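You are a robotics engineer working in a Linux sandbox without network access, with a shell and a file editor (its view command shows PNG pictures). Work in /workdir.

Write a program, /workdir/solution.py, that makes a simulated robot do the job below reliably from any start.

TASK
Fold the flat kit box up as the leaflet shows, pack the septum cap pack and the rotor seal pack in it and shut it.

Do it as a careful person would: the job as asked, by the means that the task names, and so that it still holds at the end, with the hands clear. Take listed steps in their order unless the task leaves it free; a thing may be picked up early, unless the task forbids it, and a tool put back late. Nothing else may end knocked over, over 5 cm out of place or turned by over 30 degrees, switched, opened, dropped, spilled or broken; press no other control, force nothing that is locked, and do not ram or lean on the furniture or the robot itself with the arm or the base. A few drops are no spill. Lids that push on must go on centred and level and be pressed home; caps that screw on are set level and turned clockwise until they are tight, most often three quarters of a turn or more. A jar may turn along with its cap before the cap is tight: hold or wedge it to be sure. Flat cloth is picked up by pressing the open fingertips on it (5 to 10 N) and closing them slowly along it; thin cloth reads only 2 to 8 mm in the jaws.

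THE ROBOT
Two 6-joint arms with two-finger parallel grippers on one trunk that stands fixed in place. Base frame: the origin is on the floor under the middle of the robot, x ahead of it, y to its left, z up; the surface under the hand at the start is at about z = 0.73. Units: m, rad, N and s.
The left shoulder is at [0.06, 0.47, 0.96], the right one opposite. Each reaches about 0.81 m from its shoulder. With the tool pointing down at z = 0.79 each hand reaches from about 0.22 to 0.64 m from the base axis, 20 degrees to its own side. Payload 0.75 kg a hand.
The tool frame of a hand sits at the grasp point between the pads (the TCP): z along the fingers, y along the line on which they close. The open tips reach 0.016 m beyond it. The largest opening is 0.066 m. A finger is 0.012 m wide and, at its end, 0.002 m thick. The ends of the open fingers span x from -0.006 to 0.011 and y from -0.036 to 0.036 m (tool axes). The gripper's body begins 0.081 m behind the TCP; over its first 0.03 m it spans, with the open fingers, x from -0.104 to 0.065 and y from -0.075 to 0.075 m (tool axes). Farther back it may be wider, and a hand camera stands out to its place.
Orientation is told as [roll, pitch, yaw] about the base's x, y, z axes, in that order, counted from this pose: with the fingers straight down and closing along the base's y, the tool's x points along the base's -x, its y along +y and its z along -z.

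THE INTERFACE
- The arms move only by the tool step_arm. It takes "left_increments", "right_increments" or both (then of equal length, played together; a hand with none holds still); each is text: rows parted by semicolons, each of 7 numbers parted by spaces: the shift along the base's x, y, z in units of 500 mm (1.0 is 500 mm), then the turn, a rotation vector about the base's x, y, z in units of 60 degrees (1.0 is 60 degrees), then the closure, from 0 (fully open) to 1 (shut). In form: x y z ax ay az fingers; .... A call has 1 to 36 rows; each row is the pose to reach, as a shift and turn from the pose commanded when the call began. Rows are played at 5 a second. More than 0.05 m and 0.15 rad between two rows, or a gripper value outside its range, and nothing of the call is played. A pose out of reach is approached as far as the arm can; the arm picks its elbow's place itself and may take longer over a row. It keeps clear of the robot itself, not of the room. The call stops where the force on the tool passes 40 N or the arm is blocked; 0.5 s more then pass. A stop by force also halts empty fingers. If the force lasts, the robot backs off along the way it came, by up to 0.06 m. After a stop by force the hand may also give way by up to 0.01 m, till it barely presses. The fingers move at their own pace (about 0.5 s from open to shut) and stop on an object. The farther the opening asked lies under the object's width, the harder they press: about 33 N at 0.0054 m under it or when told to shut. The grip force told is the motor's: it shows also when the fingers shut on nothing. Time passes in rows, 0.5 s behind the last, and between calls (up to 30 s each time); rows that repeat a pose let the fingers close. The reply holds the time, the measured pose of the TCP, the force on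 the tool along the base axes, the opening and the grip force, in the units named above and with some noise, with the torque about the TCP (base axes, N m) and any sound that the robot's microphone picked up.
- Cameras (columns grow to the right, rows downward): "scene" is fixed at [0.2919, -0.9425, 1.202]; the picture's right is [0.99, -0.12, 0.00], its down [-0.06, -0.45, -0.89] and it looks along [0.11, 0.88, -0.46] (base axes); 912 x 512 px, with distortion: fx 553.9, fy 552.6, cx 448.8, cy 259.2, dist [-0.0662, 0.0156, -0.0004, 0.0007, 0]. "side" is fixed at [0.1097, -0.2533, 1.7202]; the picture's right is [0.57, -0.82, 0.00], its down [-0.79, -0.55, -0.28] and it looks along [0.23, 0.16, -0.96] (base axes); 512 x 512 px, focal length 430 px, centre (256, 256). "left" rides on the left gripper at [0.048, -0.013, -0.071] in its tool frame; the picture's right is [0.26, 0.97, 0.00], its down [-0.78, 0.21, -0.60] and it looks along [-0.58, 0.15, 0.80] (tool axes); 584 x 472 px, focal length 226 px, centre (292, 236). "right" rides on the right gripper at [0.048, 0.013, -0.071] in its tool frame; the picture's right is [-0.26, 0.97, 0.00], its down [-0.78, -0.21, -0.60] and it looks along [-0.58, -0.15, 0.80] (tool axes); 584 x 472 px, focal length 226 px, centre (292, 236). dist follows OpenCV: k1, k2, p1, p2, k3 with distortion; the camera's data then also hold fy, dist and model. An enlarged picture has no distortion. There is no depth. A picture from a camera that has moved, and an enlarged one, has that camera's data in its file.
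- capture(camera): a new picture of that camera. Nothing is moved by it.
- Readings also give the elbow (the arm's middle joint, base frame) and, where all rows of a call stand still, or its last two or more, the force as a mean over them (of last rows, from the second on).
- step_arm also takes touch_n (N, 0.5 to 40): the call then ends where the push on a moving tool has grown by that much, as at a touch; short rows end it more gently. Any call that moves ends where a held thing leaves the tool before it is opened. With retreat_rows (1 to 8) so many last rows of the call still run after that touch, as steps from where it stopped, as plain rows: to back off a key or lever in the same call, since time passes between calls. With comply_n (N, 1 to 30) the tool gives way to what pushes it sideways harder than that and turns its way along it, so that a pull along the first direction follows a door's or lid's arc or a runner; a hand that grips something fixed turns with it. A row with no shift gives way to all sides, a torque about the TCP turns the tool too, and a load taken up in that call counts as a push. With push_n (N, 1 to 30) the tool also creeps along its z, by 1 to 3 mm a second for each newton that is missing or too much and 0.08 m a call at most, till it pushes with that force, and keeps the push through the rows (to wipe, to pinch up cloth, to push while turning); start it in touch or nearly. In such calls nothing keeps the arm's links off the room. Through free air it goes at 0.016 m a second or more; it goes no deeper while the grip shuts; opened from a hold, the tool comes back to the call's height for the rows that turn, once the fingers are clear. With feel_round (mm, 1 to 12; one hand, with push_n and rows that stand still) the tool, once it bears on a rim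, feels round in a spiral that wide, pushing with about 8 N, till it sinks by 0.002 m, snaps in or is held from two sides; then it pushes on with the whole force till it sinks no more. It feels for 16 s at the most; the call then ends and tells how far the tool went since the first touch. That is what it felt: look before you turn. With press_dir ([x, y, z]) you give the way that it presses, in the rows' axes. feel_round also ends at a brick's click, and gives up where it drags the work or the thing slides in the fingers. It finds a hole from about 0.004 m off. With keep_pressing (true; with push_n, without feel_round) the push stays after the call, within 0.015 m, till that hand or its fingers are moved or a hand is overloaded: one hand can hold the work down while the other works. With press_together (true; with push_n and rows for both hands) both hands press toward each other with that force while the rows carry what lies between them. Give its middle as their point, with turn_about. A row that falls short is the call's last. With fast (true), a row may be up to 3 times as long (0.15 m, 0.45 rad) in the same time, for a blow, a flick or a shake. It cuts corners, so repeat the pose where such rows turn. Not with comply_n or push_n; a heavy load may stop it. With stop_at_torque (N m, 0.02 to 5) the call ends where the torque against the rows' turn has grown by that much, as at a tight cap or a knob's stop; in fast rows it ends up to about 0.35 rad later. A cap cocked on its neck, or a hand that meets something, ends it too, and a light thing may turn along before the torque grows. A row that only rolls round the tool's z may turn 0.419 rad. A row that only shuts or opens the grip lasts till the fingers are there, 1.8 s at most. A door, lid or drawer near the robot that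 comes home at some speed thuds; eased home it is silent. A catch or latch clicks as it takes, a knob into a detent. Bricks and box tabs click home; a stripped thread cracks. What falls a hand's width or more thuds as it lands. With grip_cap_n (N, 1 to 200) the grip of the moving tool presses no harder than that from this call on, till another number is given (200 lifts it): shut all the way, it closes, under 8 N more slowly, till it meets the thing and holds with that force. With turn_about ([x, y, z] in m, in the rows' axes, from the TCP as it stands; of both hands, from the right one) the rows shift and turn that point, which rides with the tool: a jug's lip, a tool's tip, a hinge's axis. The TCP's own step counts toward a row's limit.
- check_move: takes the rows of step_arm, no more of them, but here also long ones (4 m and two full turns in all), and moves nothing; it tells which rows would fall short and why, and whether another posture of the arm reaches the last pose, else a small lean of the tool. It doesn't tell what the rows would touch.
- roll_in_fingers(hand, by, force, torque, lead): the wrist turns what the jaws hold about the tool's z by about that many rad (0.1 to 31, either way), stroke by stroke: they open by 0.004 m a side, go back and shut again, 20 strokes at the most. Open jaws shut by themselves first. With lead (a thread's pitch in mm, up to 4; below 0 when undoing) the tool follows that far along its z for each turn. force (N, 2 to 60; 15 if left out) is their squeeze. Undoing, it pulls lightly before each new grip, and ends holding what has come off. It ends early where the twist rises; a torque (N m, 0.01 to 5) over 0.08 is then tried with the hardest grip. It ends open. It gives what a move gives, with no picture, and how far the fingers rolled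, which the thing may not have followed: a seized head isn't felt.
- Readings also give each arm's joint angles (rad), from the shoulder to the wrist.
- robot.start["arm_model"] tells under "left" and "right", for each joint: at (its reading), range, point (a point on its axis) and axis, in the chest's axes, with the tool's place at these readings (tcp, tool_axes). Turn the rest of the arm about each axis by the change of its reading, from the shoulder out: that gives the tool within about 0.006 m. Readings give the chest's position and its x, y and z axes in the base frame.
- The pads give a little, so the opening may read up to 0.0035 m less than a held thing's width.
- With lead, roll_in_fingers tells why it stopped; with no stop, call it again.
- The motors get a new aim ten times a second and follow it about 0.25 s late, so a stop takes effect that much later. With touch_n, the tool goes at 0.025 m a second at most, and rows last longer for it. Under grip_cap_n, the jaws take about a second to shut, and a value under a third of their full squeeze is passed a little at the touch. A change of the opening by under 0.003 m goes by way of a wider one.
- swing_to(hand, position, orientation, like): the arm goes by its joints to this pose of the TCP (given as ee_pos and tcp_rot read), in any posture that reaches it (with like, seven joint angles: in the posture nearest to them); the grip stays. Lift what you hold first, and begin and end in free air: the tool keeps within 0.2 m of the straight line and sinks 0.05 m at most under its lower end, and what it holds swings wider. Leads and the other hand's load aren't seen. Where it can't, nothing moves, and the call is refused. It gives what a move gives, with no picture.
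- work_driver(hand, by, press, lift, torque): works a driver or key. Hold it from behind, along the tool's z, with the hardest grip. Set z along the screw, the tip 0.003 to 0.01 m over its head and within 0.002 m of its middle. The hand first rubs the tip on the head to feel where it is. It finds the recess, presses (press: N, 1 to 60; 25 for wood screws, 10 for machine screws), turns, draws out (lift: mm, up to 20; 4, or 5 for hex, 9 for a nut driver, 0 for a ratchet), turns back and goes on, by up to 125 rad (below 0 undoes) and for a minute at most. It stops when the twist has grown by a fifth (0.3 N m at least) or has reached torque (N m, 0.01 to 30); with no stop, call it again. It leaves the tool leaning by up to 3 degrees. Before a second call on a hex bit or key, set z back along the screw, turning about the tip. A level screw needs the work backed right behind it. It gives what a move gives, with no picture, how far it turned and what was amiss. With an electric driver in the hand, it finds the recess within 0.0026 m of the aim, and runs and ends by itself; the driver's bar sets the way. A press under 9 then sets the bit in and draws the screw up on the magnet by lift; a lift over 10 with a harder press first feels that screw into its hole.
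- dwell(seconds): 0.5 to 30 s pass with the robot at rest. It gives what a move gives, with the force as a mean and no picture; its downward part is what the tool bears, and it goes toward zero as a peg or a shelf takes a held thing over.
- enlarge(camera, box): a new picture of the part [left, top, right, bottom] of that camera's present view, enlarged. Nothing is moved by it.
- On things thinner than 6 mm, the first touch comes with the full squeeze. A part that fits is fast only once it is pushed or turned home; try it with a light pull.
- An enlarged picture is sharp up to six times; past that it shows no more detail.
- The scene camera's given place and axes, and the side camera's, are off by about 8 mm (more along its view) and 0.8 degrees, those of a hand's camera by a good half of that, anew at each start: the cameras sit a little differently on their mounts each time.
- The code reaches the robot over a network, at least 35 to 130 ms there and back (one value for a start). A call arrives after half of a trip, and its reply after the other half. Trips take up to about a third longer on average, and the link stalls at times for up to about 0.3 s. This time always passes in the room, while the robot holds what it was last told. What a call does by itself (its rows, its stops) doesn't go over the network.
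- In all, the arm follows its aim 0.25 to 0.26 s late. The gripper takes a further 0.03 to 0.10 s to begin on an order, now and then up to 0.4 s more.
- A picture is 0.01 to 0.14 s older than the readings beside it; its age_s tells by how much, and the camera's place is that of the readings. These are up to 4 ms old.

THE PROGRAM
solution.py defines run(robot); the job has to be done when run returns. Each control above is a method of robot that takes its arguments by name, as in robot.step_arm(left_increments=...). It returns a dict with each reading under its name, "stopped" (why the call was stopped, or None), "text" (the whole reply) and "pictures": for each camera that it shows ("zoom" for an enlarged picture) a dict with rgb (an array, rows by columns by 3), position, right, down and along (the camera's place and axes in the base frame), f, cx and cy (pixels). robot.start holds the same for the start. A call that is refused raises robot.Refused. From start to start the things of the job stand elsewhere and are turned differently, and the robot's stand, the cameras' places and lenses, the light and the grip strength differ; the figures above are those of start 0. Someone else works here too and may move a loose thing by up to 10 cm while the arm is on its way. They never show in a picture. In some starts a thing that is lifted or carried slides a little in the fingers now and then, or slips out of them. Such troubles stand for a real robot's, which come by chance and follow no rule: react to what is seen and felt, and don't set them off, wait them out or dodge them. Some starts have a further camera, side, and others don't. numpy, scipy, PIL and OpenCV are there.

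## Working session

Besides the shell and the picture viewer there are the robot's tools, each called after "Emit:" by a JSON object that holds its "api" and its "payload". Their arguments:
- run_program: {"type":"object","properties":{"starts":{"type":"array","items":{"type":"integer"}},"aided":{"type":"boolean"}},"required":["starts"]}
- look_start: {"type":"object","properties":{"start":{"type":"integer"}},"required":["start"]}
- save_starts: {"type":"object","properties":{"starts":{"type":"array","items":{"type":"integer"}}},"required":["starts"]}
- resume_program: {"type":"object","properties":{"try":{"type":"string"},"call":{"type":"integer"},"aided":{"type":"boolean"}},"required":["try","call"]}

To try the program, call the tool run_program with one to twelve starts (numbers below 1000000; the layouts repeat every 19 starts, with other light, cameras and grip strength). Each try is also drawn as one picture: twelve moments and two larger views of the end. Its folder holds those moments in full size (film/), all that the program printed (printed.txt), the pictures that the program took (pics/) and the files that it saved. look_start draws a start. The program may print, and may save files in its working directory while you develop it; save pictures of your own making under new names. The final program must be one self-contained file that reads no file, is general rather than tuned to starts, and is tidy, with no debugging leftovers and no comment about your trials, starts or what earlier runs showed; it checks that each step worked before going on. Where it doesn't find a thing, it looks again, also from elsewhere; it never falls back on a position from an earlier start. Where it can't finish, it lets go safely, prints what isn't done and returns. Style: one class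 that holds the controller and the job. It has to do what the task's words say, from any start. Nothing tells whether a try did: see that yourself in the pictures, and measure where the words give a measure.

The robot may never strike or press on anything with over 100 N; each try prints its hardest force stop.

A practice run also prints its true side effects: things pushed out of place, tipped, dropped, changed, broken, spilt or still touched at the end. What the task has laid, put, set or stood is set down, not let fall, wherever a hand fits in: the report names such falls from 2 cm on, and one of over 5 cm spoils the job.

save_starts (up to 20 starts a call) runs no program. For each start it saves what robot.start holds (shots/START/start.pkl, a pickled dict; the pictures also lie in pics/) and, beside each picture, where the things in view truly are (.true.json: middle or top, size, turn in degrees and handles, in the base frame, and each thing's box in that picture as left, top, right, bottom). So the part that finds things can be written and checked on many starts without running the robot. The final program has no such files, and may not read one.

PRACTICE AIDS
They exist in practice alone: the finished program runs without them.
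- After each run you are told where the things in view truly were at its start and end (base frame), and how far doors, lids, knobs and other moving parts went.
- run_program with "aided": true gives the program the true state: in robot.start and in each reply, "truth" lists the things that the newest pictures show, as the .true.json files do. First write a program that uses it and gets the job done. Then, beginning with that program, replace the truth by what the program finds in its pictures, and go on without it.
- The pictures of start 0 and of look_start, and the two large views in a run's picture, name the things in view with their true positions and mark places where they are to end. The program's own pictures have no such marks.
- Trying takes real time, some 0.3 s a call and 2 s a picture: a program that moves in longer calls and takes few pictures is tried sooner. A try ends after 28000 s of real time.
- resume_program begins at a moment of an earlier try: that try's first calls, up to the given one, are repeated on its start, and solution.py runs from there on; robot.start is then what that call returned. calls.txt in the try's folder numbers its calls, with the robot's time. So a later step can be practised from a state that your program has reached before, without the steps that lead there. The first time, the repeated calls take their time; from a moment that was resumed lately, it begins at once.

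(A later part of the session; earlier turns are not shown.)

```bash
cd /workdir; ls; wc -l src/*.py dev/*.py; cat solution.py; cat src/head.py
```

```text
dev
pics
runs
shots
solution.py
src
start0
tmp
   220 src/arms.py
   180 src/head.py
   473 src/steps.py
   122 dev/aid.py
    84 dev/box.py
    21 dev/cal1.py
    33 dev/cal2.py
    14 dev/crstat.py
    99 dev/ctl.py
    34 dev/dry.py
    33 dev/exp.py
     5 dev/id1.py
    26 dev/id2.py
    15 dev/id3.py
   176 dev/job.py
   138 dev/lib.py
     9 dev/loc.py
    11 dev/logs.py
    12 dev/mont.py
     7 dev/qe.py
     8 dev/showlook.py
   141 dev/sim.py
     4 dev/t1.py
     5 dev/t2.py
    10 dev/t3.py
    14 dev/t4.py
     6 dev/t5.py
     3 dev/t6.py
    16 dev/topv.py
    12 dev/topv2.py
  1931 total
import sys,os
sys.path.insert(0,'/workdir/dev')
from aid import *
def run(robot):
    s=Aided(robot); st=int(os.getcwd().split('start')[-1]); s.variant=dict(top={4:167,7:167}.get(st,172))
    s.job(tries=7,go_on=False); s.recover()
"""Folds the flat kit box, packs it and shuts it.

Lengths are in mm, angles in degrees (joints in rad), forces in N. The world frame is the
robot's base frame with z counted from the table. The box frame lies in the middle of the box's
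floor, with x toward the far side wall and y toward the front wall. A "way" is a dict with any
of: p (middle of the fingertips), R (tool axes), gap (opening), force (wrench that the hand is
to exert), speed (mm/s) and rows (least duration).
"""
from functools import partial
from itertools import permutations

import cv2
import numpy as np
from scipy import ndimage
from scipy.optimize import least_squares
from scipy.spatial.transform import Rotation

HANDS = ("left", "right")
TABLE = np.array([0.0, 0.0, 730.0])
UP = np.array([0.0, 0.0, 1.0])

# The arms.
SIDE = {"left": 1, "right": -1}
SHOULDER = {hand: np.array([60.0, 470.0 * SIDE[hand], 230.0]) for hand in HANDS}
UPPER_ARM, FOREARM, ELBOW_OFFSET = np.hypot(300, 60), 300.0, np.arctan2(60, 300)
TIP = np.array([2.5, 0.0, 16.0])                    # fingertips from the TCP
WRIST_TO_TIP = TIP + [0, 0, 199.7]
TOOL_DOWN = np.diag([-1.0, 1.0, -1.0])
LOWEST = np.array([-3.0, -1.76, 0.4, -3.0, 0.25, -3.0])
HIGHEST = np.array([3.0, 1.17, 3.05, 3.0, 2.15, 3.0])
STIFFNESS = np.array([43, 265, 227, 78, 37, 10.4]) * 1000.0     # N mm / rad
DEAD_BAND = np.array([2, 11, 10, 4, 6, 4]) / 1000.0             # rad lost to friction
OPEN, GAP_STEP = 66.0, 3.25                         # smaller steps would open the jaws first
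HAND_HULL = np.array([(x, side * y, -z) for side in (1, -1) for x, y, z in (
    (25, 75, 88), (-25, 75, 88), (25, 75, 125), (-25, 75, 125), (65, 28, 85), (-110, 23, 113))])
PLATFORM_X, PLATFORM_Z = 196.0, 120.0               # the robot's own stand, with a margin
# Likely size of an arm's errors: joint zeros, camera shift and turn, shoulder shift and tilt.
ARM_ERRORS = np.r_[0.03, 0.012, 0.012, [0.05] * 3, [4.0] * 3, [0.008] * 3, [5.0] * 3, [0.008] * 2]

# The blank: for each panel its parent, a point of its hinge, its outward way and its outline.
CARD = 3.0


def mirrored(half):
    return half + [(-x, y) for x, y in half[::-1]]


PANELS = {
    "floor": (None, (0, 0), (0, 0), mirrored([(81.5, -71.7), (81.5, 71.6)])),
    "front wall": ("floor", (0, 71.6), (0, 1), mirrored([(81.5, 71.6), (83, 78), (83, 119.8)])),
    "wall top": ("front wall", (0, 119.8), (0, 1), mirrored([(78.5, 119.8), (78.5, 126.3)])),
    "inner wall": ("wall top", (0, 126.3), (0, 1), mirrored(
        [(78.5, 126.3), (76, 173), (63, 173), (60.5, 176), (29, 176), (27, 173)])),
    "back wall": ("floor", (0, -71.7), (0, -1), mirrored([(81, -119.5), (81, -71.7)])),
    "lid": ("back wall", (0, -119.5), (0, -1), mirrored([(77, -252.4), (77, -119.5)])),
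    "flap": ("lid", (0, -252.4), (0, -1), mirrored([(60, -291), (71.5, -252.4)])),
}
for end, sign in (("far", 1), ("near", -1)):
    for part, parent, hinge, outward, outline in (
        ("side", "floor", (81.5, -32), (1, 0),
         [(81.5, -68.2), (129.3, -68.2), (129.3, 68.2), (81.5, 68.2)]),
        ("front ear", f"{end} side", (106, 68.2), (0, 1),
         [(84.5, 68.2), (127.5, 68.2), (127.5, 108.5), (118, 128), (84.5, 128)]),
        ("back ear", f"{end} side", (106, -68.2), (0, -1),
         [(84.5, -123), (117.5, -123), (127.5, -103), (127.5, -68.2), (84.5, -68.2)]),
        ("wing", "lid", (76.7, -200), (1, 0),
         [(76.7, -245), (116, -230), (116, -169), (108, -153), (100, -141.5), (91, -132),
          (83, -126.5), (76.7, -126)]),
    ):
        PANELS[f"{end} {part}"] = (parent, (sign * hinge[0], hinge[1]),
                                   (sign * outward[0], outward[1]),
                                   [(sign * x, y) for x, y in outline][::sign])
# From hinge to free edge, for the panels that have to be raised off the table.
WIDTH = {"far side": 47.8, "near side": 47.8, "far wing": 39.3, "near wing": 39.3,
         "flap": 38.6, "inner wall": 46.7}

# The packs: length, width and height, and their places in the box.
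PACKS = {"septum cap pack": (90, 48, 24), "rotor seal pack": (78, 42, 22)}
PACK_PLACE = {"septum cap pack": 30.0, "rotor seal pack": -32.0}


def sin(angle):
    return np.sin(np.radians(angle))


def cos(angle):
    return np.cos(np.radians(angle))


def wrapped(angle, period=360.0):
    return (angle + period / 2) % period - period / 2


def rotation(vector):
    return Rotation.from_rotvec(vector).as_matrix()


def rotation_vector(matrix):
    return Rotation.from_matrix(matrix).as_rotvec()


def about_z(rad):
    c, s = np.cos(rad), np.sin(rad)
    return np.array([[c, -s, 0], [s, c, 0], [0, 0, 1]])


def about_y(rad):
    c, s = np.cos(rad), np.sin(rad)
    return np.array([[c, 0, s], [0, 1, 0], [-s, 0, c]])


def yawed(angle):
    return about_z(np.radians(angle))


def placed(frame, points):
    """Points of a frame (x, y, yaw) on the table, in the world."""
    return np.asarray(points, float) @ yawed(frame[2]).T + [frame[0], frame[1], 0]


def carried(way, frame, goal):
    """The way as it is once the frame has gone to the goal and taken it along."""
    turn = yawed(goal[2] - frame[2])
    return dict(way, p=turn @ (way["p"] - [*frame[:2], 0]) + [*goal[:2], 0], R=turn @ way["R"])


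def between(keys, step):
    """Tuples of values from key to key, at most a step apart."""
    keys = np.array(keys, float)
    values = [keys[0]]
    for a, b in zip(keys, keys[1:]):
        values += list(np.linspace(a, b, int(np.ceil(np.abs(b - a).max() / step)) + 1)[1:])
    return values


def free_edge(width, angle):
    """Lower corner of a raised panel's free edge: distance beyond the hinge, and height."""
    return np.array([width * cos(angle) + CARD / 2 * sin(angle),
                     width * sin(angle) + CARD / 2 * (1 - cos(angle))])


def forward(hand, q, errors=np.zeros(17)):
    """Fingertip place and tool axes at these joint readings."""
    q, turn = q + errors[:6], -SIDE[hand]
    waist = about_z(turn * q[0])
    forearm = waist @ about_y(q[1] + q[2])
    R = forearm @ about_z(turn * q[3]) @ about_y(q[4]) @ about_z(turn * q[5])
    p = (waist @ about_y(q[1] + ELBOW_OFFSET)[:, 2] * UPPER_ARM + forearm[:, 2] * FOREARM
         + R @ WRIST_TO_TIP)
    tilt = rotation([*errors[15:17], 0])
    return SHOULDER[hand] + errors[12:15] + tilt @ p, tilt @ R


def inverse(hand, p, R, errors):
    """Joint readings for this fingertip place and these tool axes; None if out of reach."""
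    tilt, turn = rotation([*errors[15:17], 0]), -SIDE[hand]
    R = tilt.T @ R
    wrist = tilt.T @ (p - errors[12:15] - SHOULDER[hand]) - R @ WRIST_TO_TIP
    c = (wrist @ wrist - UPPER_ARM ** 2 - FOREARM ** 2) / (2 * UPPER_ARM * FOREARM)
    if abs(c) > 1:
        return None
    bend, waist = np.arccos(c), np.arctan2(wrist[1], wrist[0])
    upper = (np.arctan2(np.hypot(*wrist[:2]), wrist[2])
             - np.arctan2(FOREARM * np.sin(bend), UPPER_ARM + FOREARM * c))
    M = (about_z(waist) @ about_y(upper + bend)).T @ R
    return np.array([turn * waist, upper - ELBOW_OFFSET, bend + ELBOW_OFFSET,
                     turn * np.arctan2(M[1, 2], M[0, 2]), np.arccos(np.clip(M[2, 2], -1, 1)),
                     turn * np.arctan2(M[2, 1], -M[2, 0])]) - errors[:6]


def jacobian(hand, q):
    p, R = forward(hand, q)
    moved = [forward(hand, q + step) for step in np.eye(6) * 1e-5]
    return np.array([np.r_[a - p, rotation_vector(b @ R.T)] for a, b in moved]).T / 1e-5


def sag(q):
    """How far gravity pulls the joints off their aim."""
    upper, fore = np.sin(q[1] + ELBOW_OFFSET), np.sin(q[1] + q[2])
    return np.array([0, 0.018 * upper + 0.009 * fore, 0.003 * fore, 0, 0, 0])
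```

```bash
cd /workdir; cat src/arms.py
```

```text
class KitBoxJob:
    """Arm control, vision and the steps of the job. A move that can't go on raises
    RuntimeError; the step that it belongs to then looks again and tries anew."""

    def __init__(self, robot):
        self.robot, self.reading = robot, robot.start
        self.errors = {hand: np.zeros(17) for hand in HANDS}
        self.bias = {hand: np.zeros(6) for hand in HANDS}
        self.drift = {hand: np.zeros(6) for hand in HANDS}    # the way each joint last went
        self.aim, self.sent = {}, {}
        for hand in HANDS:
            self.settle(hand, self.width(hand))
        self.holding = {}                                     # hand -> spot that it presses on
        self.clicked = False
        self.box = np.zeros(3)                                # x, y, yaw
        self.fold = {name: 0.0 for name in PANELS}            # hinge angles
        self.packs = {}                                       # name -> x, y, yaw
        self.skim = {}                                        # panel -> roll for the next crease
        self.focus = 0.0                                      # box y of the present work

    # ------------------------------------------------------------------ arm control

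    def joints(self, hand):
        return np.delete(np.array(self.reading[f"{hand}_joint angles"], float), 2)

    def tip(self, hand):
        return forward(hand, self.joints(hand), self.errors[hand])

    def tcp(self, hand):
        """The TCP's pose as the robot reads it."""
        R = Rotation.from_euler("xyz", self.reading[f"{hand}_tcp_rot"]).as_matrix() @ TOOL_DOWN
        return np.array(self.reading[f"{hand}_ee_pos"]) * 1000 - TABLE, R

    def width(self, hand):
        return self.reading[f"{hand}_gripper_width"] * 1000

    def grip(self, hand):
        return self.reading[f"{hand}_grip_force"]

    def load(self, hand):
        return np.linalg.norm(self.reading[f"{hand}_contact_force"])

    def miss(self, hand):
        return self.tip(hand)[0] - self.aim[hand]["p"]

    def settle(self, hand, gap):
        """Takes the hand's measured pose as its aim, as the robot does after a stop."""
        p, R = self.tip(hand)
        self.aim[hand] = dict(p=p, R=R, gap=gap, force=np.zeros(6))
        self.sent[hand] = self.tcp(hand)

    def solve(self, hand, way):
        q = inverse(hand, way["p"], way["R"], self.errors[hand])
        if q is None:
            raise RuntimeError("out of reach")
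        return q

    def reaches(self, hand, way):
        q = inverse(hand, way["p"], way["R"], self.errors[hand])
        hull = way["p"] + HAND_HULL @ way["R"].T
        return (q is not None and (q > LOWEST).all() and (q < HIGHEST).all()
                and hull[:, 2].min() > 8
                and not ((hull[:, 0] < PLATFORM_X) & (hull[:, 2] < PLATFORM_Z)).any())

    def rows(self, hand, ways):
        """Commands that take the soft joints through the ways despite sag, friction and load."""
        rows, aim = [], self.aim[hand]
        before = self.solve(hand, aim)
        for way in ways:
            goal = {key: way.get(key, aim[key]) for key in aim}
            if abs(goal["gap"] - aim["gap"]) < GAP_STEP - 0.01:
                goal["gap"] = aim["gap"]
            goal["force"] = np.r_[goal["force"], np.zeros(6)][:6]
            shift, turn = goal["p"] - aim["p"], rotation_vector(goal["R"] @ aim["R"].T)
            load = goal["force"] - aim["force"]
            count = int(np.ceil(max(way.get("rows", 1), np.linalg.norm(turn) / 0.125,
                                    np.linalg.norm(shift) / (0.2 * way.get("speed", 160)),
                                    np.linalg.norm(load[:3]) / 6.01)))
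            for part in np.arange(1, count + 1) / count:
                q = self.solve(hand, dict(p=aim["p"] + shift * part,
                                          R=rotation(turn * part) @ aim["R"]))
                self.drift[hand] = np.clip(self.drift[hand] + (q - before) / 0.002, -1, 1)
                before = q
                band = DEAD_BAND + [0, 0.012 * (np.sin(q[1] + ELBOW_OFFSET) - 0.55), 0, 0, 0, 0]
                order = q + band * self.drift[hand] + self.bias[hand] - sag(q)
                force = aim["force"] + load * part
                if force.any():
                    order += jacobian(hand, q).T @ force / STIFFNESS
                p, R = forward(hand, order)
                rows.append((p - R @ TIP, R, goal["gap"]))
            aim = goal
        self.aim[hand] = aim
        return rows

    def play(self, paths, **options):
        """Plays the ways of one or both hands. False if something slipped from the jaws."""
        plans = {hand: self.rows(hand, ways) for hand, ways in paths.items()}
        steps, last = [], {hand: self.sent[hand] for hand in plans}
        for i in range(max(map(len, plans.values()))):
            row = {hand: plan[min(i, len(plan) - 1)] for hand, plan in plans.items()}
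            change = {hand: (p - last[hand][0], rotation_vector(R @ last[hand][1].T))
                      for hand, (p, R, _) in row.items()}
            count = 1 + int(max(max(np.linalg.norm(shift) / 48, np.linalg.norm(turn) / 0.146)
                                for shift, turn in change.values()))
            for part in np.arange(1, count + 1) / count:
                steps.append({hand: (last[hand][0] + shift * part,
                                     rotation(turn * part) @ last[hand][1], row[hand][2])
                              for hand, (shift, turn) in change.items()})
            last = row
        for first in range(0, len(steps), 36):
            call, texts = steps[first:first + 36], {}
            for hand in plans:
                p0, R0 = self.sent[hand]
                texts[f"{hand}_increments"] = ";".join(
                    " ".join(f"{value:.5f}" for value in (
                        *(p - p0) / 500, *rotation_vector(R @ R0.T) / np.radians(60),
                        np.clip(1 - gap / OPEN, 0, 1)))
                    for p, R, gap in (step[hand] for step in call))
                self.sent[hand] = call[-1][hand][:2]
            self.reading = self.robot.step_arm(**texts, **options)
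            stopped = self.reading["stopped"]
            self.clicked |= "click" in self.reading["text"]
            if stopped or "out of reach" in self.reading["text"]:
                for hand in HANDS if stopped else plans:
                    self.settle(hand, self.width(hand))
                    self.holding.pop(hand, None)
                if "held thing" in (stopped or ""):
                    return False
                raise RuntimeError(stopped or "out of reach")
        return True

    def move(self, hand, *ways, **options):
        return self.play({hand: ways}, **options)

    def trim(self, hand):
        """Adds what the joints now fall short of their aim to all further commands."""
        self.bias[hand] = self.bias[hand] + self.solve(hand, self.aim[hand]) - self.joints(hand)

    def insist(self, hand, tolerance=2.5):
        """Pushes on where the card holds the hand back from its aim."""
        for _ in range(2):
            if np.linalg.norm(self.miss(hand)) > tolerance:
                self.trim(hand)
                self.move(hand, dict(rows=1))

    def route(self, hand, way, height):
        """Ways that lift the hand to a free height, take it across and down to the way."""
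        self.holding.pop(hand, None)
        start, goal = (dict(p=np.r_[end["p"][:2], max(end["p"][2], height)], R=end["R"])
                       for end in (self.aim[hand], way))
        ways = [dict(force=np.zeros(6))] if self.aim[hand]["force"].any() else []
        if start["p"][2] > self.aim[hand]["p"][2] + 1:
            ways.append(start)
        a, b = self.solve(hand, start), self.solve(hand, goal)
        for q in np.linspace(a, b, int(np.abs(b - a).max() / 0.1) + 3)[1:]:
            p, R = forward(hand, q, self.errors[hand])
            ways.append(dict(p=np.r_[p[:2], max(p[2], height)], R=R, gap=way["gap"]))
        return ways + [dict(p=way["p"], R=way["R"], speed=120)]

    def travel(self, hand, way, height=90):
        """Goes through free air to just above the way and takes out the joints' lag."""
        self.move(hand, *self.route(hand, dict(way, p=way["p"] + 6 * UP), height))
        self.trim(hand)

    def pad(self, hand, x, y, z, azimuth=0, gap=0, finger=0, roll=0, lean=0, order=None,
            push=0, pull=0, frame=None, **more):
        """The way that puts a fingertip at x, y of the box, with its lowest corner at z.

        The jaws close along the azimuth; finger is 1 for the one toward it, -1 for the other
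        and 0 for their middle. roll raises finger 1, lean tips the hand toward its shoulder.
        The fingertip presses down with push and along the azimuth with pull. order is the
        opening asked for where it is less than the gap that a held thing leaves.
        """
        frame = self.box if frame is None else frame
        out = yawed(frame[2] + azimuth)[:, 0]
        ahead = np.cross(UP, out)
        ahead *= np.sign(ahead @ (placed(frame, [0, 0, 0]) - SHOULDER[hand]))
        across = out * cos(roll) + UP * sin(roll)
        along = (out * sin(roll) - UP * cos(roll)) * cos(lean) + ahead * sin(lean)
        R = np.column_stack([np.cross(across, along), across, along])
        if R[:, 0] @ ahead > 0:
            R = R * [-1, -1, 1]
        arm, force = finger * gap / 2 * across, pull * out - push * UP
        return dict(p=placed(frame, [x, y, z + 6 * abs(R[2, 0])]) - arm, R=R,
                    gap=gap if order is None else order,
                    force=np.r_[force, np.cross(arm, force)], **more)

    def reachable(self, hand, options):
        """The first of the lists of ways that the hand reaches throughout."""
        for ways in options:
            if all(self.reaches(hand, way) for way in ways):
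                return ways
        raise RuntimeError("out of reach")

    def leaning(self, hand, place, keys, leans):
        """place with the first of the leans at which the hand reaches all the keys."""
        for lean in leans:
            if all(self.reaches(hand, place(*key, lean=lean)) for key in keys):
                return partial(place, lean=lean)
        raise RuntimeError("out of reach")

    def hover(self, hand, y):
        """The way above the box's middle line from which the hand's camera overlooks y."""
        frame = [*placed(self.box, [0, y, 0])[:2], 0]
        return self.reachable(hand, (
            [self.pad(hand, x, SIDE[hand] * back, 115, gap=OPEN, lean=lean, frame=frame)]
            for back in (95, 140, 50, 185, 0) for x in (0, -50, 50, 100)
            for lean in (10, 20, 30, 40)))[0]

    def stand_aside(self, hand):
        self.move(hand, *self.route(hand, self.hover(hand, 130 if hand == "left" else -200), 90))

    def hold(self, hand, x, y, leans=(38, 30, 45), z=CARD, force=18, gap=OPEN):
        """Presses both fingertips on a spot of the box, unless they are there already."""
        if self.holding.get(hand) == (x, y):
            return
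        at = self.leaning(hand, partial(self.pad, hand, gap=gap), [(x, y, z), (x, y, 90)], leans)
        self.travel(hand, at(x, y, z + 3))
        self.move(hand, at(x, y, z, speed=30), at(x, y, z, push=force))
        self.holding[hand] = (x, y)
```

```bash
cd /workdir; sed -n 1,330p src/steps.py
```

```text
    # ------------------------------------------------------------------ moving things about

    def bring_box(self, goal, slack=10):
        """Moves the box to where the hands reach what comes next, unless it is there."""
        goal, walled = np.array(goal, float), self.fold["far side"] > 58
        shift, turn = np.hypot(*(goal - self.box)[:2]), abs(goal[2] - self.box[2])
        if max(shift, 3 * turn) < (slack if walled else 18):
            return
        if walled:
            self.lead_box(goal)
        else:
            self.slide_box(goal)
        self.box = goal
        self.look()

    def lead_box(self, goal):
        """Takes the box by its far side wall and moves it to the goal."""
        def at(frame, z, gap=0, out=0, lean=0):
            return self.pad("right", 81.5 + out, -15, z, gap=gap, lean=lean, frame=frame)

        at = self.leaning("right", at, [(frame, z) for frame in (self.box, goal) for z in (26, 90)],
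                          (15, 22, 29, 36, 5))
        out = 40 * cos(self.fold["far side"])
        self.stand_aside("left")
        self.travel("right", at(self.box, 26, 44, out))
        self.move("right", at(self.box, 26, 44, out), dict(at(self.box, 26), rows=3))
        if self.width("right") > 0.3 and self.move("right", at(self.box, 29),
                                                   dict(at(goal, 29), speed=70), dict(rows=1)):
            self.insist("right", 1.5)
            self.move("right", dict(p=self.aim["right"]["p"] - 3 * UP))
        self.move("right", dict(gap=30, rows=2), dict(p=self.aim["right"]["p"] + 60 * UP))

    def slide_box(self, goal):
        """Draws the flat blank to the goal with both hands pressed on it."""
        starts = {}
        for hand, y, leans in (("left", 140, (25, 32, 40, 46)), ("right", -170, (25, 15, 32, 5))):
            options = (
                [self.pad(hand, x, y * part, z, gap=20, lean=lean, frame=frame)
                 for frame in (self.box, goal) for z in (CARD, 90)]
                for part in (1, 0.7, 0.4) for x in (0, 30, -30, 55, -55) for lean in leans)
            starts[hand] = self.reachable(hand, options)[0]
        for hand, way in starts.items():
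            self.travel(hand, dict(way, p=way["p"] + 3 * UP))
            ahead = (carried(way, self.box, goal)["p"] - way["p"]) @ (way["p"] - SHOULDER[hand]) > 0
            self.move(hand, dict(way, speed=30), dict(force=-(7 if ahead else 10) * UP))
        frames = between([self.box * [1, 1, 6], goal * [1, 1, 6]], 12)[1:]
        self.drag({hand: [carried(self.aim[hand], self.box, frame / [1, 1, 6]) for frame in frames]
                   for hand in HANDS})

    def drag(self, paths):
        """Plays ways under pressure, pulls on until friction gives way, and lifts off."""
        self.play({hand: ways + [dict(rows=2)] for hand, ways in paths.items()})
        ends = {hand: self.aim[hand]["p"] for hand in paths}
        for _ in range(6):
            short = {hand: (ends[hand] - self.tip(hand)[0]) * [1, 1, 0] for hand in paths}
            pulls = {hand: [dict(p=self.aim[hand]["p"] + d * (1 + 4 / np.linalg.norm(d)), speed=60)]
                     for hand, d in short.items() if np.linalg.norm(d) > 5 and self.load(hand) < 24}
            if not pulls:
                break
            self.play(pulls)
        eased = {hand: self.aim[hand]["p"] + self.miss(hand) * [1, 1, 0] for hand in paths}
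        self.play({hand: [dict(p=p, rows=2), dict(force=np.zeros(6)), dict(p=p + 70 * UP)]
                   for hand, p in eased.items()})

    def grasps(self, name):
        """Ways in which the left hand can take a pack across its width, leaning ones first."""
        for lean in (15, 22, 5):
            for half_turn in (0, 180):
                R = yawed(self.packs[name][2] + half_turn) @ about_y(-np.radians(lean)) @ TOOL_DOWN
                way = dict(p=np.r_[self.packs[name][:2], 6], R=R, gap=OPEN)
                if all(self.reaches("left", dict(way, p=way["p"] + z * UP)) for z in (0, 70)):
                    yield way

    def draw_nearer(self, name):
        """Draws a pack toward the left shoulder with the fingertips pressed on its top."""
        x, y, _ = self.packs[name]
        away = np.array([x, y]) - SHOULDER["left"][:2]
        frame = np.array([x, y, np.degrees(np.arctan2(away[1], away[0])) + 90])
        at = self.leaning("left", partial(self.pad, "left", gap=20, frame=frame),
                          [(0, 0, 20), (0, 0, 70)], (15, 25, 33, 40, 47))
        top, distance = PACKS[name][2], np.linalg.norm(away) - 545
        self.travel("left", at(0, 0, top + 3), 70)
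        self.move("left", at(0, 0, top, speed=30), at(0, 0, top, push=7))
        self.drag({"left": [at(0, max(distance, 30), top, push=7, speed=60)]})

    def carry(self, name, goals, floor, clearance):
        """Picks a pack up and sets it down at the first of the goals that the hand reaches."""
        frame, width = self.packs[name], PACKS[name][1]
        lift = clearance * UP
        for goal, take in ((goal, take) for goal in goals for take in self.grasps(name)):
            put = carried(dict(take, p=take["p"] + floor * UP), frame, goal)
            if all(self.reaches("left", dict(put, p=put["p"] + up)) for up in (0, lift)):
                break
        else:
            return self.draw_nearer(name)
        self.travel("left", take, 70)
        self.move("left", dict(take, speed=40), dict(gap=0, rows=3), grip_cap_n=15)
        if abs(self.width("left") - width) > 6:
            self.move("left", dict(gap=OPEN, rows=2), dict(p=take["p"] + 60 * UP), grip_cap_n=200)
            return
        over = dict(put, p=put["p"] + (clearance - floor) * UP, gap=0)
        if self.move("left", *self.route("left", over, over["p"][2])):
            self.trim("left")
            self.move("left", dict(rows=1), dict(p=put["p"] + 8 * UP, speed=60),
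                      dict(p=put["p"] - UP, speed=25), dict(rows=1))
        self.move("left", dict(gap=width + 9, rows=3),
                  dict(p=np.r_[self.aim["left"]["p"][:2], 80], speed=100), grip_cap_n=200)

    def out_of_the_way(self, name, frame, margin=0):
        length, width, _ = np.array(PACKS[name]) / 2 + margin
        corners = placed(frame, [(x, y, 0) for x in (length, -length) for y in (width, -width)])
        fingers = placed(frame, [(0, 50, 0), (0, -50, 0)])
        return (all(y > np.interp(x, (375, 385, 430, 440, 500, 510), (200, 162, 162, 130, 130, 70))
                    for x, y, _ in corners) and all(x > 485 or y > 125 for x, y, _ in fingers))

    def put_aside(self, name):
        """Parks a pack beyond the box, or first the other one if that takes up all the room."""
        for name, other in permutations(sorted(PACKS, key=name.__ne__)):
            spots = [np.array([x, y, yaw], float) for x in (470, 480, 490, 575, 585, 595)
                     for y in range(110, 190, 10) for yaw in (0, -35, 90, 180, 145, -90)]
            spots = [spot for spot in spots if self.out_of_the_way(name, spot, 4)
                     and np.hypot(*(spot - self.packs[other])[:2]) > 98]
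            spots.sort(key=lambda spot: np.hypot(*(spot[:2] - SHOULDER["left"][:2])))
            if spots:
                return self.carry(name, spots, 0, 32)

    # ------------------------------------------------------------------ folding

    def across(self, hand, panel, u, z, gap, roll, **options):
        """A pad pose u beyond the panel's hinge, with the jaws closing across that hinge."""
        _, hinge, outward, _ = PANELS[panel]
        azimuth = np.degrees(np.arctan2(outward[1], outward[0]))
        return self.pad(hand, *(np.array(hinge) + np.array(outward) * u), z, azimuth, gap,
                        roll=roll, **options)

    def crease(self, hand, panel, attempt):
        """Gives a flat panel its first bend. The inner finger presses on the card behind the
        hinge, the outer one squeezes the panel's edge, and the hand rolls over the inner one."""
        width, press = WIDTH[panel], 15 if panel == "inner wall" else 17
        gap = min(OPEN, width + 22)
        inner = width + 4 - gap
        at = self.leaning(hand, partial(self.across, hand, panel, finger=-1),
                          [(inner, CARD, gap, -4), (inner, CARD, gap - 12, 38)], range(0, 35, 5))
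        skim = self.skim.get(panel, -3.2)           # the outer finger just touches the table
        self.travel(hand, at(inner, CARD + 1, gap, skim))
        self.move(hand, at(inner, CARD, gap, skim, speed=30),
                  at(inner, CARD, gap, skim, push=press))
        self.move(hand, at(inner, CARD, gap - 4, skim, order=0, push=press), dict(rows=3),
                  grip_cap_n=11.5)
        behind = self.width(hand) - width
        if behind > -2:
            out = at(1, 0, 0, 0)["p"] - at(0, 0, 0, 0)["p"]
            inner = (self.tip(hand)[0] - at(0, 0, 0, 0)["p"]) @ out - self.width(hand) / 2 - 1
            ways = []
            for angle in (2, 5, 9, 13, 18, 23, 28, 34, 40, 46, 46):
                u, z = free_edge(width, angle) + [behind, -CARD]
                roll = np.degrees(np.arctan2(z, u))
                ways.append(at(inner, CARD + 1.5 * sin(roll), np.hypot(u, z), roll, order=0,
                               push=press))
            self.move(hand, *ways)
        self.skim[panel] = skim + (0.6 if behind < 3 else -0.4 if behind > 11 else 0)
        p = self.aim[hand]["p"]
        self.move(hand, dict(p=p + 3 * UP, gap=self.width(hand), force=np.zeros(6), rows=3),
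                  dict(p=p + 8 * UP, gap=OPEN), dict(p=p + 30 * UP), grip_cap_n=200)

    def turn_over(self, hand, panel, start, top, roll=-5, leans=(14, 8, 20, 26, 0), last=0):
        """The outer finger carries a creased panel's edge up, then pushes its face over."""
        width = WIDTH[panel]
        radius = width - 11
        u, z = free_edge(width, start)
        bite = min(z, 14)                           # how far the fingertip is below the edge
        angles = np.linspace(90, top, 2 + int(top - 90) // 9)
        arc = [(*free_edge(radius, a), np.interp(a, (80, 135), (OPEN, 32))) for a in angles]
        at = self.leaning(hand, partial(self.across, hand, panel, roll=roll, finger=1),
                          [(u + 5, 0, OPEN), (u + 5, 70, OPEN)] + arc, leans)
        self.travel(hand, at(u + 5, z - bite + 3, OPEN))
        bias, table = self.bias[hand], 0
        if bite < 14:
            self.move(hand, at(u + 5, 0, OPEN, push=3, speed=20), dict(rows=1))
            table = self.miss(hand)[2] + 0.5
        ways = [at(u + 4, z - bite + table, OPEN),
                at(u - 1, z - bite + table, OPEN, pull=-4, rows=4)]
        for angle in range(int(start) + 4, 58, 4):
            u, z = free_edge(width, angle)
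            ways.append(at(u - 1, z - bite + table, OPEN, push=-1,
                           pull=-np.interp(angle, (20, 55), (4, 2))))
        for key, angle in zip(arc, angles):
            spring = 0.75 * angle / radius + np.interp(angle, (130, 150), (0, last))
            ways.append(at(*key, pull=-spring * sin(angle), push=-spring * cos(angle), speed=60))
        self.move(hand, *ways, dict(rows=1))
        self.insist(hand)
        self.bias[hand] = bias
        clear = np.interp(top, (92, 135), (width, 22))
        self.move(hand, *[at(*key, speed=100) for key in arc[-2::-1]],
                  at(clear, radius, OPEN, speed=100), at(clear, 70, OPEN))

    def fold_side(self, panel, attempt):
        self.focus = -20
        self.bring_box((355, -70, 0) if panel == "far side" else (402, -70, -5))
        if self.fold[panel] < 5:
            self.stand_aside("left")
            return self.crease("right", panel, attempt)
        self.hold("left", -18 * PANELS[panel][2][0], 55)
        self.turn_over("right", panel, self.fold[panel], self.variant.get('top', 171), last=8 if panel == "far side" else 4)

    def fold_ear(self, panel, attempt):
        """Folds an ear so far over that it springs back to square."""
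        sx, sy = np.sign(PANELS[panel][1])
        hand, other = HANDS if sy > 0 else HANDS[::-1]
        self.focus = sy * 60
        self.bring_box((340, -28, 0))
        self.hold(other, 0, -100 * sy)
        if self.fold[panel] > 55:
            self.flatten_ear(hand, sx, sy, self.fold[panel])
        elif self.twist_ear(hand, sx, sy, self.fold[panel], self.fold[PANELS[panel][0]]):
            self.flatten_ear(hand, sx, sy, 62)

    def twist_ear(self, hand, sx, sy, ear, side):
        """Pinches an ear from above and twists it in about its hinge."""
        def at(angle, gap=0, out=0):
            heading = self.box[2] + sy * 90 + sx * sy * angle + (180 if sx > 0 else 0)
            spot = (sx * (81.5 + out - 32 * sin(angle)), sy * (68.2 + 32 * cos(angle)), 30)
            return dict(p=placed(self.box, spot), R=yawed(heading) @ TOOL_DOWN, gap=gap)

        start, out = max(ear, 0), 38 * cos(side)
        astride = at(start, 50, out + 20 * sin(start - ear))
        self.travel(hand, astride)
        self.move(hand, astride, dict(at(start, 0, out), rows=2), dict(at(start), rows=2))
        gripped = self.width(hand) > 0.3
        if gripped:
            self.move(hand, *[at(*key) for key in between([[start], [128], [75]], 7)])
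        self.move(hand, dict(gap=30, rows=2), dict(p=self.aim[hand]["p"] + 35 * UP, speed=100))
        return gripped

    def flatten_ear(self, hand, sx, sy, ear):
        """One finger sweeps the ear round against the side wall, which the other one backs."""
        def at(angle, z=31, lean=0):
            x, y = 80 - 40 * sin(angle), 78.2 + 40 * cos(angle)
            gap = np.interp(angle, (80, 110, 170), (90, 86, 83)) - x
            return self.pad(hand, sx * x, sy * y, z, 0, gap, -sx, -4, lean)

        angles = [ear - 25, *[a for a in range(60, 151, 10) if a > ear - 20], 158, 165, 171]
        at = self.leaning(hand, at, [(angle,) for angle in angles], (0, 8, 16))
        self.travel(hand, at(angles[0]), 62)
        self.move(hand, *map(at, angles), dict(rows=4))
        self.move(hand, *map(at, (150, 130, 110, 90, 75)), at(75, 65))

    def fold_front(self, attempt):
        self.focus = 110
        self.bring_box((340, -28, 0))
        front, top, inner = (self.fold[name] for name in ("front wall", "wall top", "inner wall"))
        heading = front + top + inner
        self.hold("right", 0, -48, gap=0)
        if heading < 5:
            self.crease("left", "inner wall", attempt)
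        elif heading < 22:
            self.turn_over("left", "inner wall", heading, 92, leans=(0, 10, 20))
        elif front < 33 and heading < 125:
            self.raise_front(front, top, heading)
        elif top < 30 and attempt < 5:
            self.press_top(front, top, heading)
        else:
            self.roll_front(front, top, heading)

    def on_inner_wall(self, front, top, heading, radius, out=CARD / 2):
        """y and z of a point on the inner wall, out from its middle toward its outer face."""
        legs = ((48.2, front), (6.5, front + top), (radius, heading), (out, heading - 90))
        return [71.6, CARD / 2] + sum(np.array([cos(a), sin(a)]) * size for size, a in legs)

    def raise_front(self, front, top, heading):
        """Pinches the inner wall and draws the front wall up by it."""
        def at(front, heading, gap=0, out=0):
            y, z = self.on_inner_wall(front, 5, heading, 26, 0)
            return self.pad("left", -50, y + out, z, -90, gap, roll=90 - heading)

        start, raised = (front, max(heading, 60)), (92, 104)
        self.travel("left", at(*start, 50, 12), 110)
        self.move("left", at(*start, 50, 12), at(*start, 44, 4), dict(at(*start), rows=3))
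        if self.width("left") > 0.3:
            self.move("left", *[at(*key) for key in between([start, raised], 6)], dict(rows=4))
            self.move("left", *[at(*key) for key in between([raised, (58, 86)], 8)])
        self.move("left", dict(gap=40, rows=2), dict(p=self.aim["left"]["p"] + 40 * UP))

    def press_top(self, front, top, heading):
        """Stands the front wall up and creases its narrow top with the back of a finger."""
        def at(y, z, roll, **more):
            return self.pad("left", 45, y, z, -90, 0, 0, roll, **more)

        keys = [(*self.on_inner_wall(front, top, heading, 18, 16), 25)]
        for angle, way in np.linspace((front, heading), (84, max(heading, 165)), 7):
            keys.append((*self.on_inner_wall(angle, top, way, 18, 3), np.interp(angle, (35, 80), (25, 60))))
        self.travel("left", at(*keys[0]), 110)
        self.move("left", *[at(*key) for key in between(keys + [(54, 54, 60)], 6)], dict(rows=1))
        self.move("left", at(51, 49, 60, push=self.variant.get('ridge', 10), speed=12), dict(rows=2))
        self.move("left", at(52, 54, 60), at(70, 75, 50, speed=60), at(100, 100, 25))

    def roll_front(self, front, top, heading):
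        """Backs the front wall with one finger while the other rolls the inner wall down over
        the ears, until its tabs click home."""
        def at(y, z, roll, gap, **more):
            return self.pad("left", 48, y, z, -90, gap, 1, roll, **more)

        def astride(top, heading, radius, z):
            spot = self.on_inner_wall(89, top, heading, radius)
            dy, dz = spot - [76.5, z]
            return (*spot, np.degrees(np.arctan2(dz, -dy)), np.hypot(dy, dz))

        def follow(*keys, **more):
            self.move("left", *[at(*key, **more) for key in between(keys, 6)], dict(rows=2))

        keys = [(*self.on_inner_wall(front, top, heading, 14, out), 45, 62) for out in (14, 4)]
        keys += [(*self.on_inner_wall(70, top + 5, max(heading + 30, 175), 13, 3), 45, 48),
                 astride(70, 205, 16, 28), astride(80, 230, 22, 25), astride(85, 255, 28, 21)]
        self.travel("left", at(*keys[0]), 110)
        self.clicked = False
        follow(*keys)
        follow(keys[-1], (62.8, 12, 0, 11))
        for y, gap in ((68.3, 0), (68.3, 11), (66.5, 0), (70, 0)):
            if not self.clicked:
                self.move("left", at(y - gap / 2, 12, 0, gap), dict(rows=2))
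        if not self.clicked:
            self.move("left", dict(at(63, 20, 0, 10), rows=2))
            self.hold("right", -62, 67, (45, 50), z=51, force=16, gap=14)
            for dy, gap in ((0, 4), (0, 10), (3, 10), (3, 4), (-3, 10), (-3, 4)):
                if not self.clicked:
                    self.move("left", dict(at(68 + dy - gap / 2, 20, 0, gap), rows=3))
            self.move("right", *self.route("right", self.hover("right", -60), 90))
        self.move("left", at(53, 22, 0, 30), dict(rows=2), at(53, 90, 0, 30))

    def fold_on_lid(self, panel, attempt):
```

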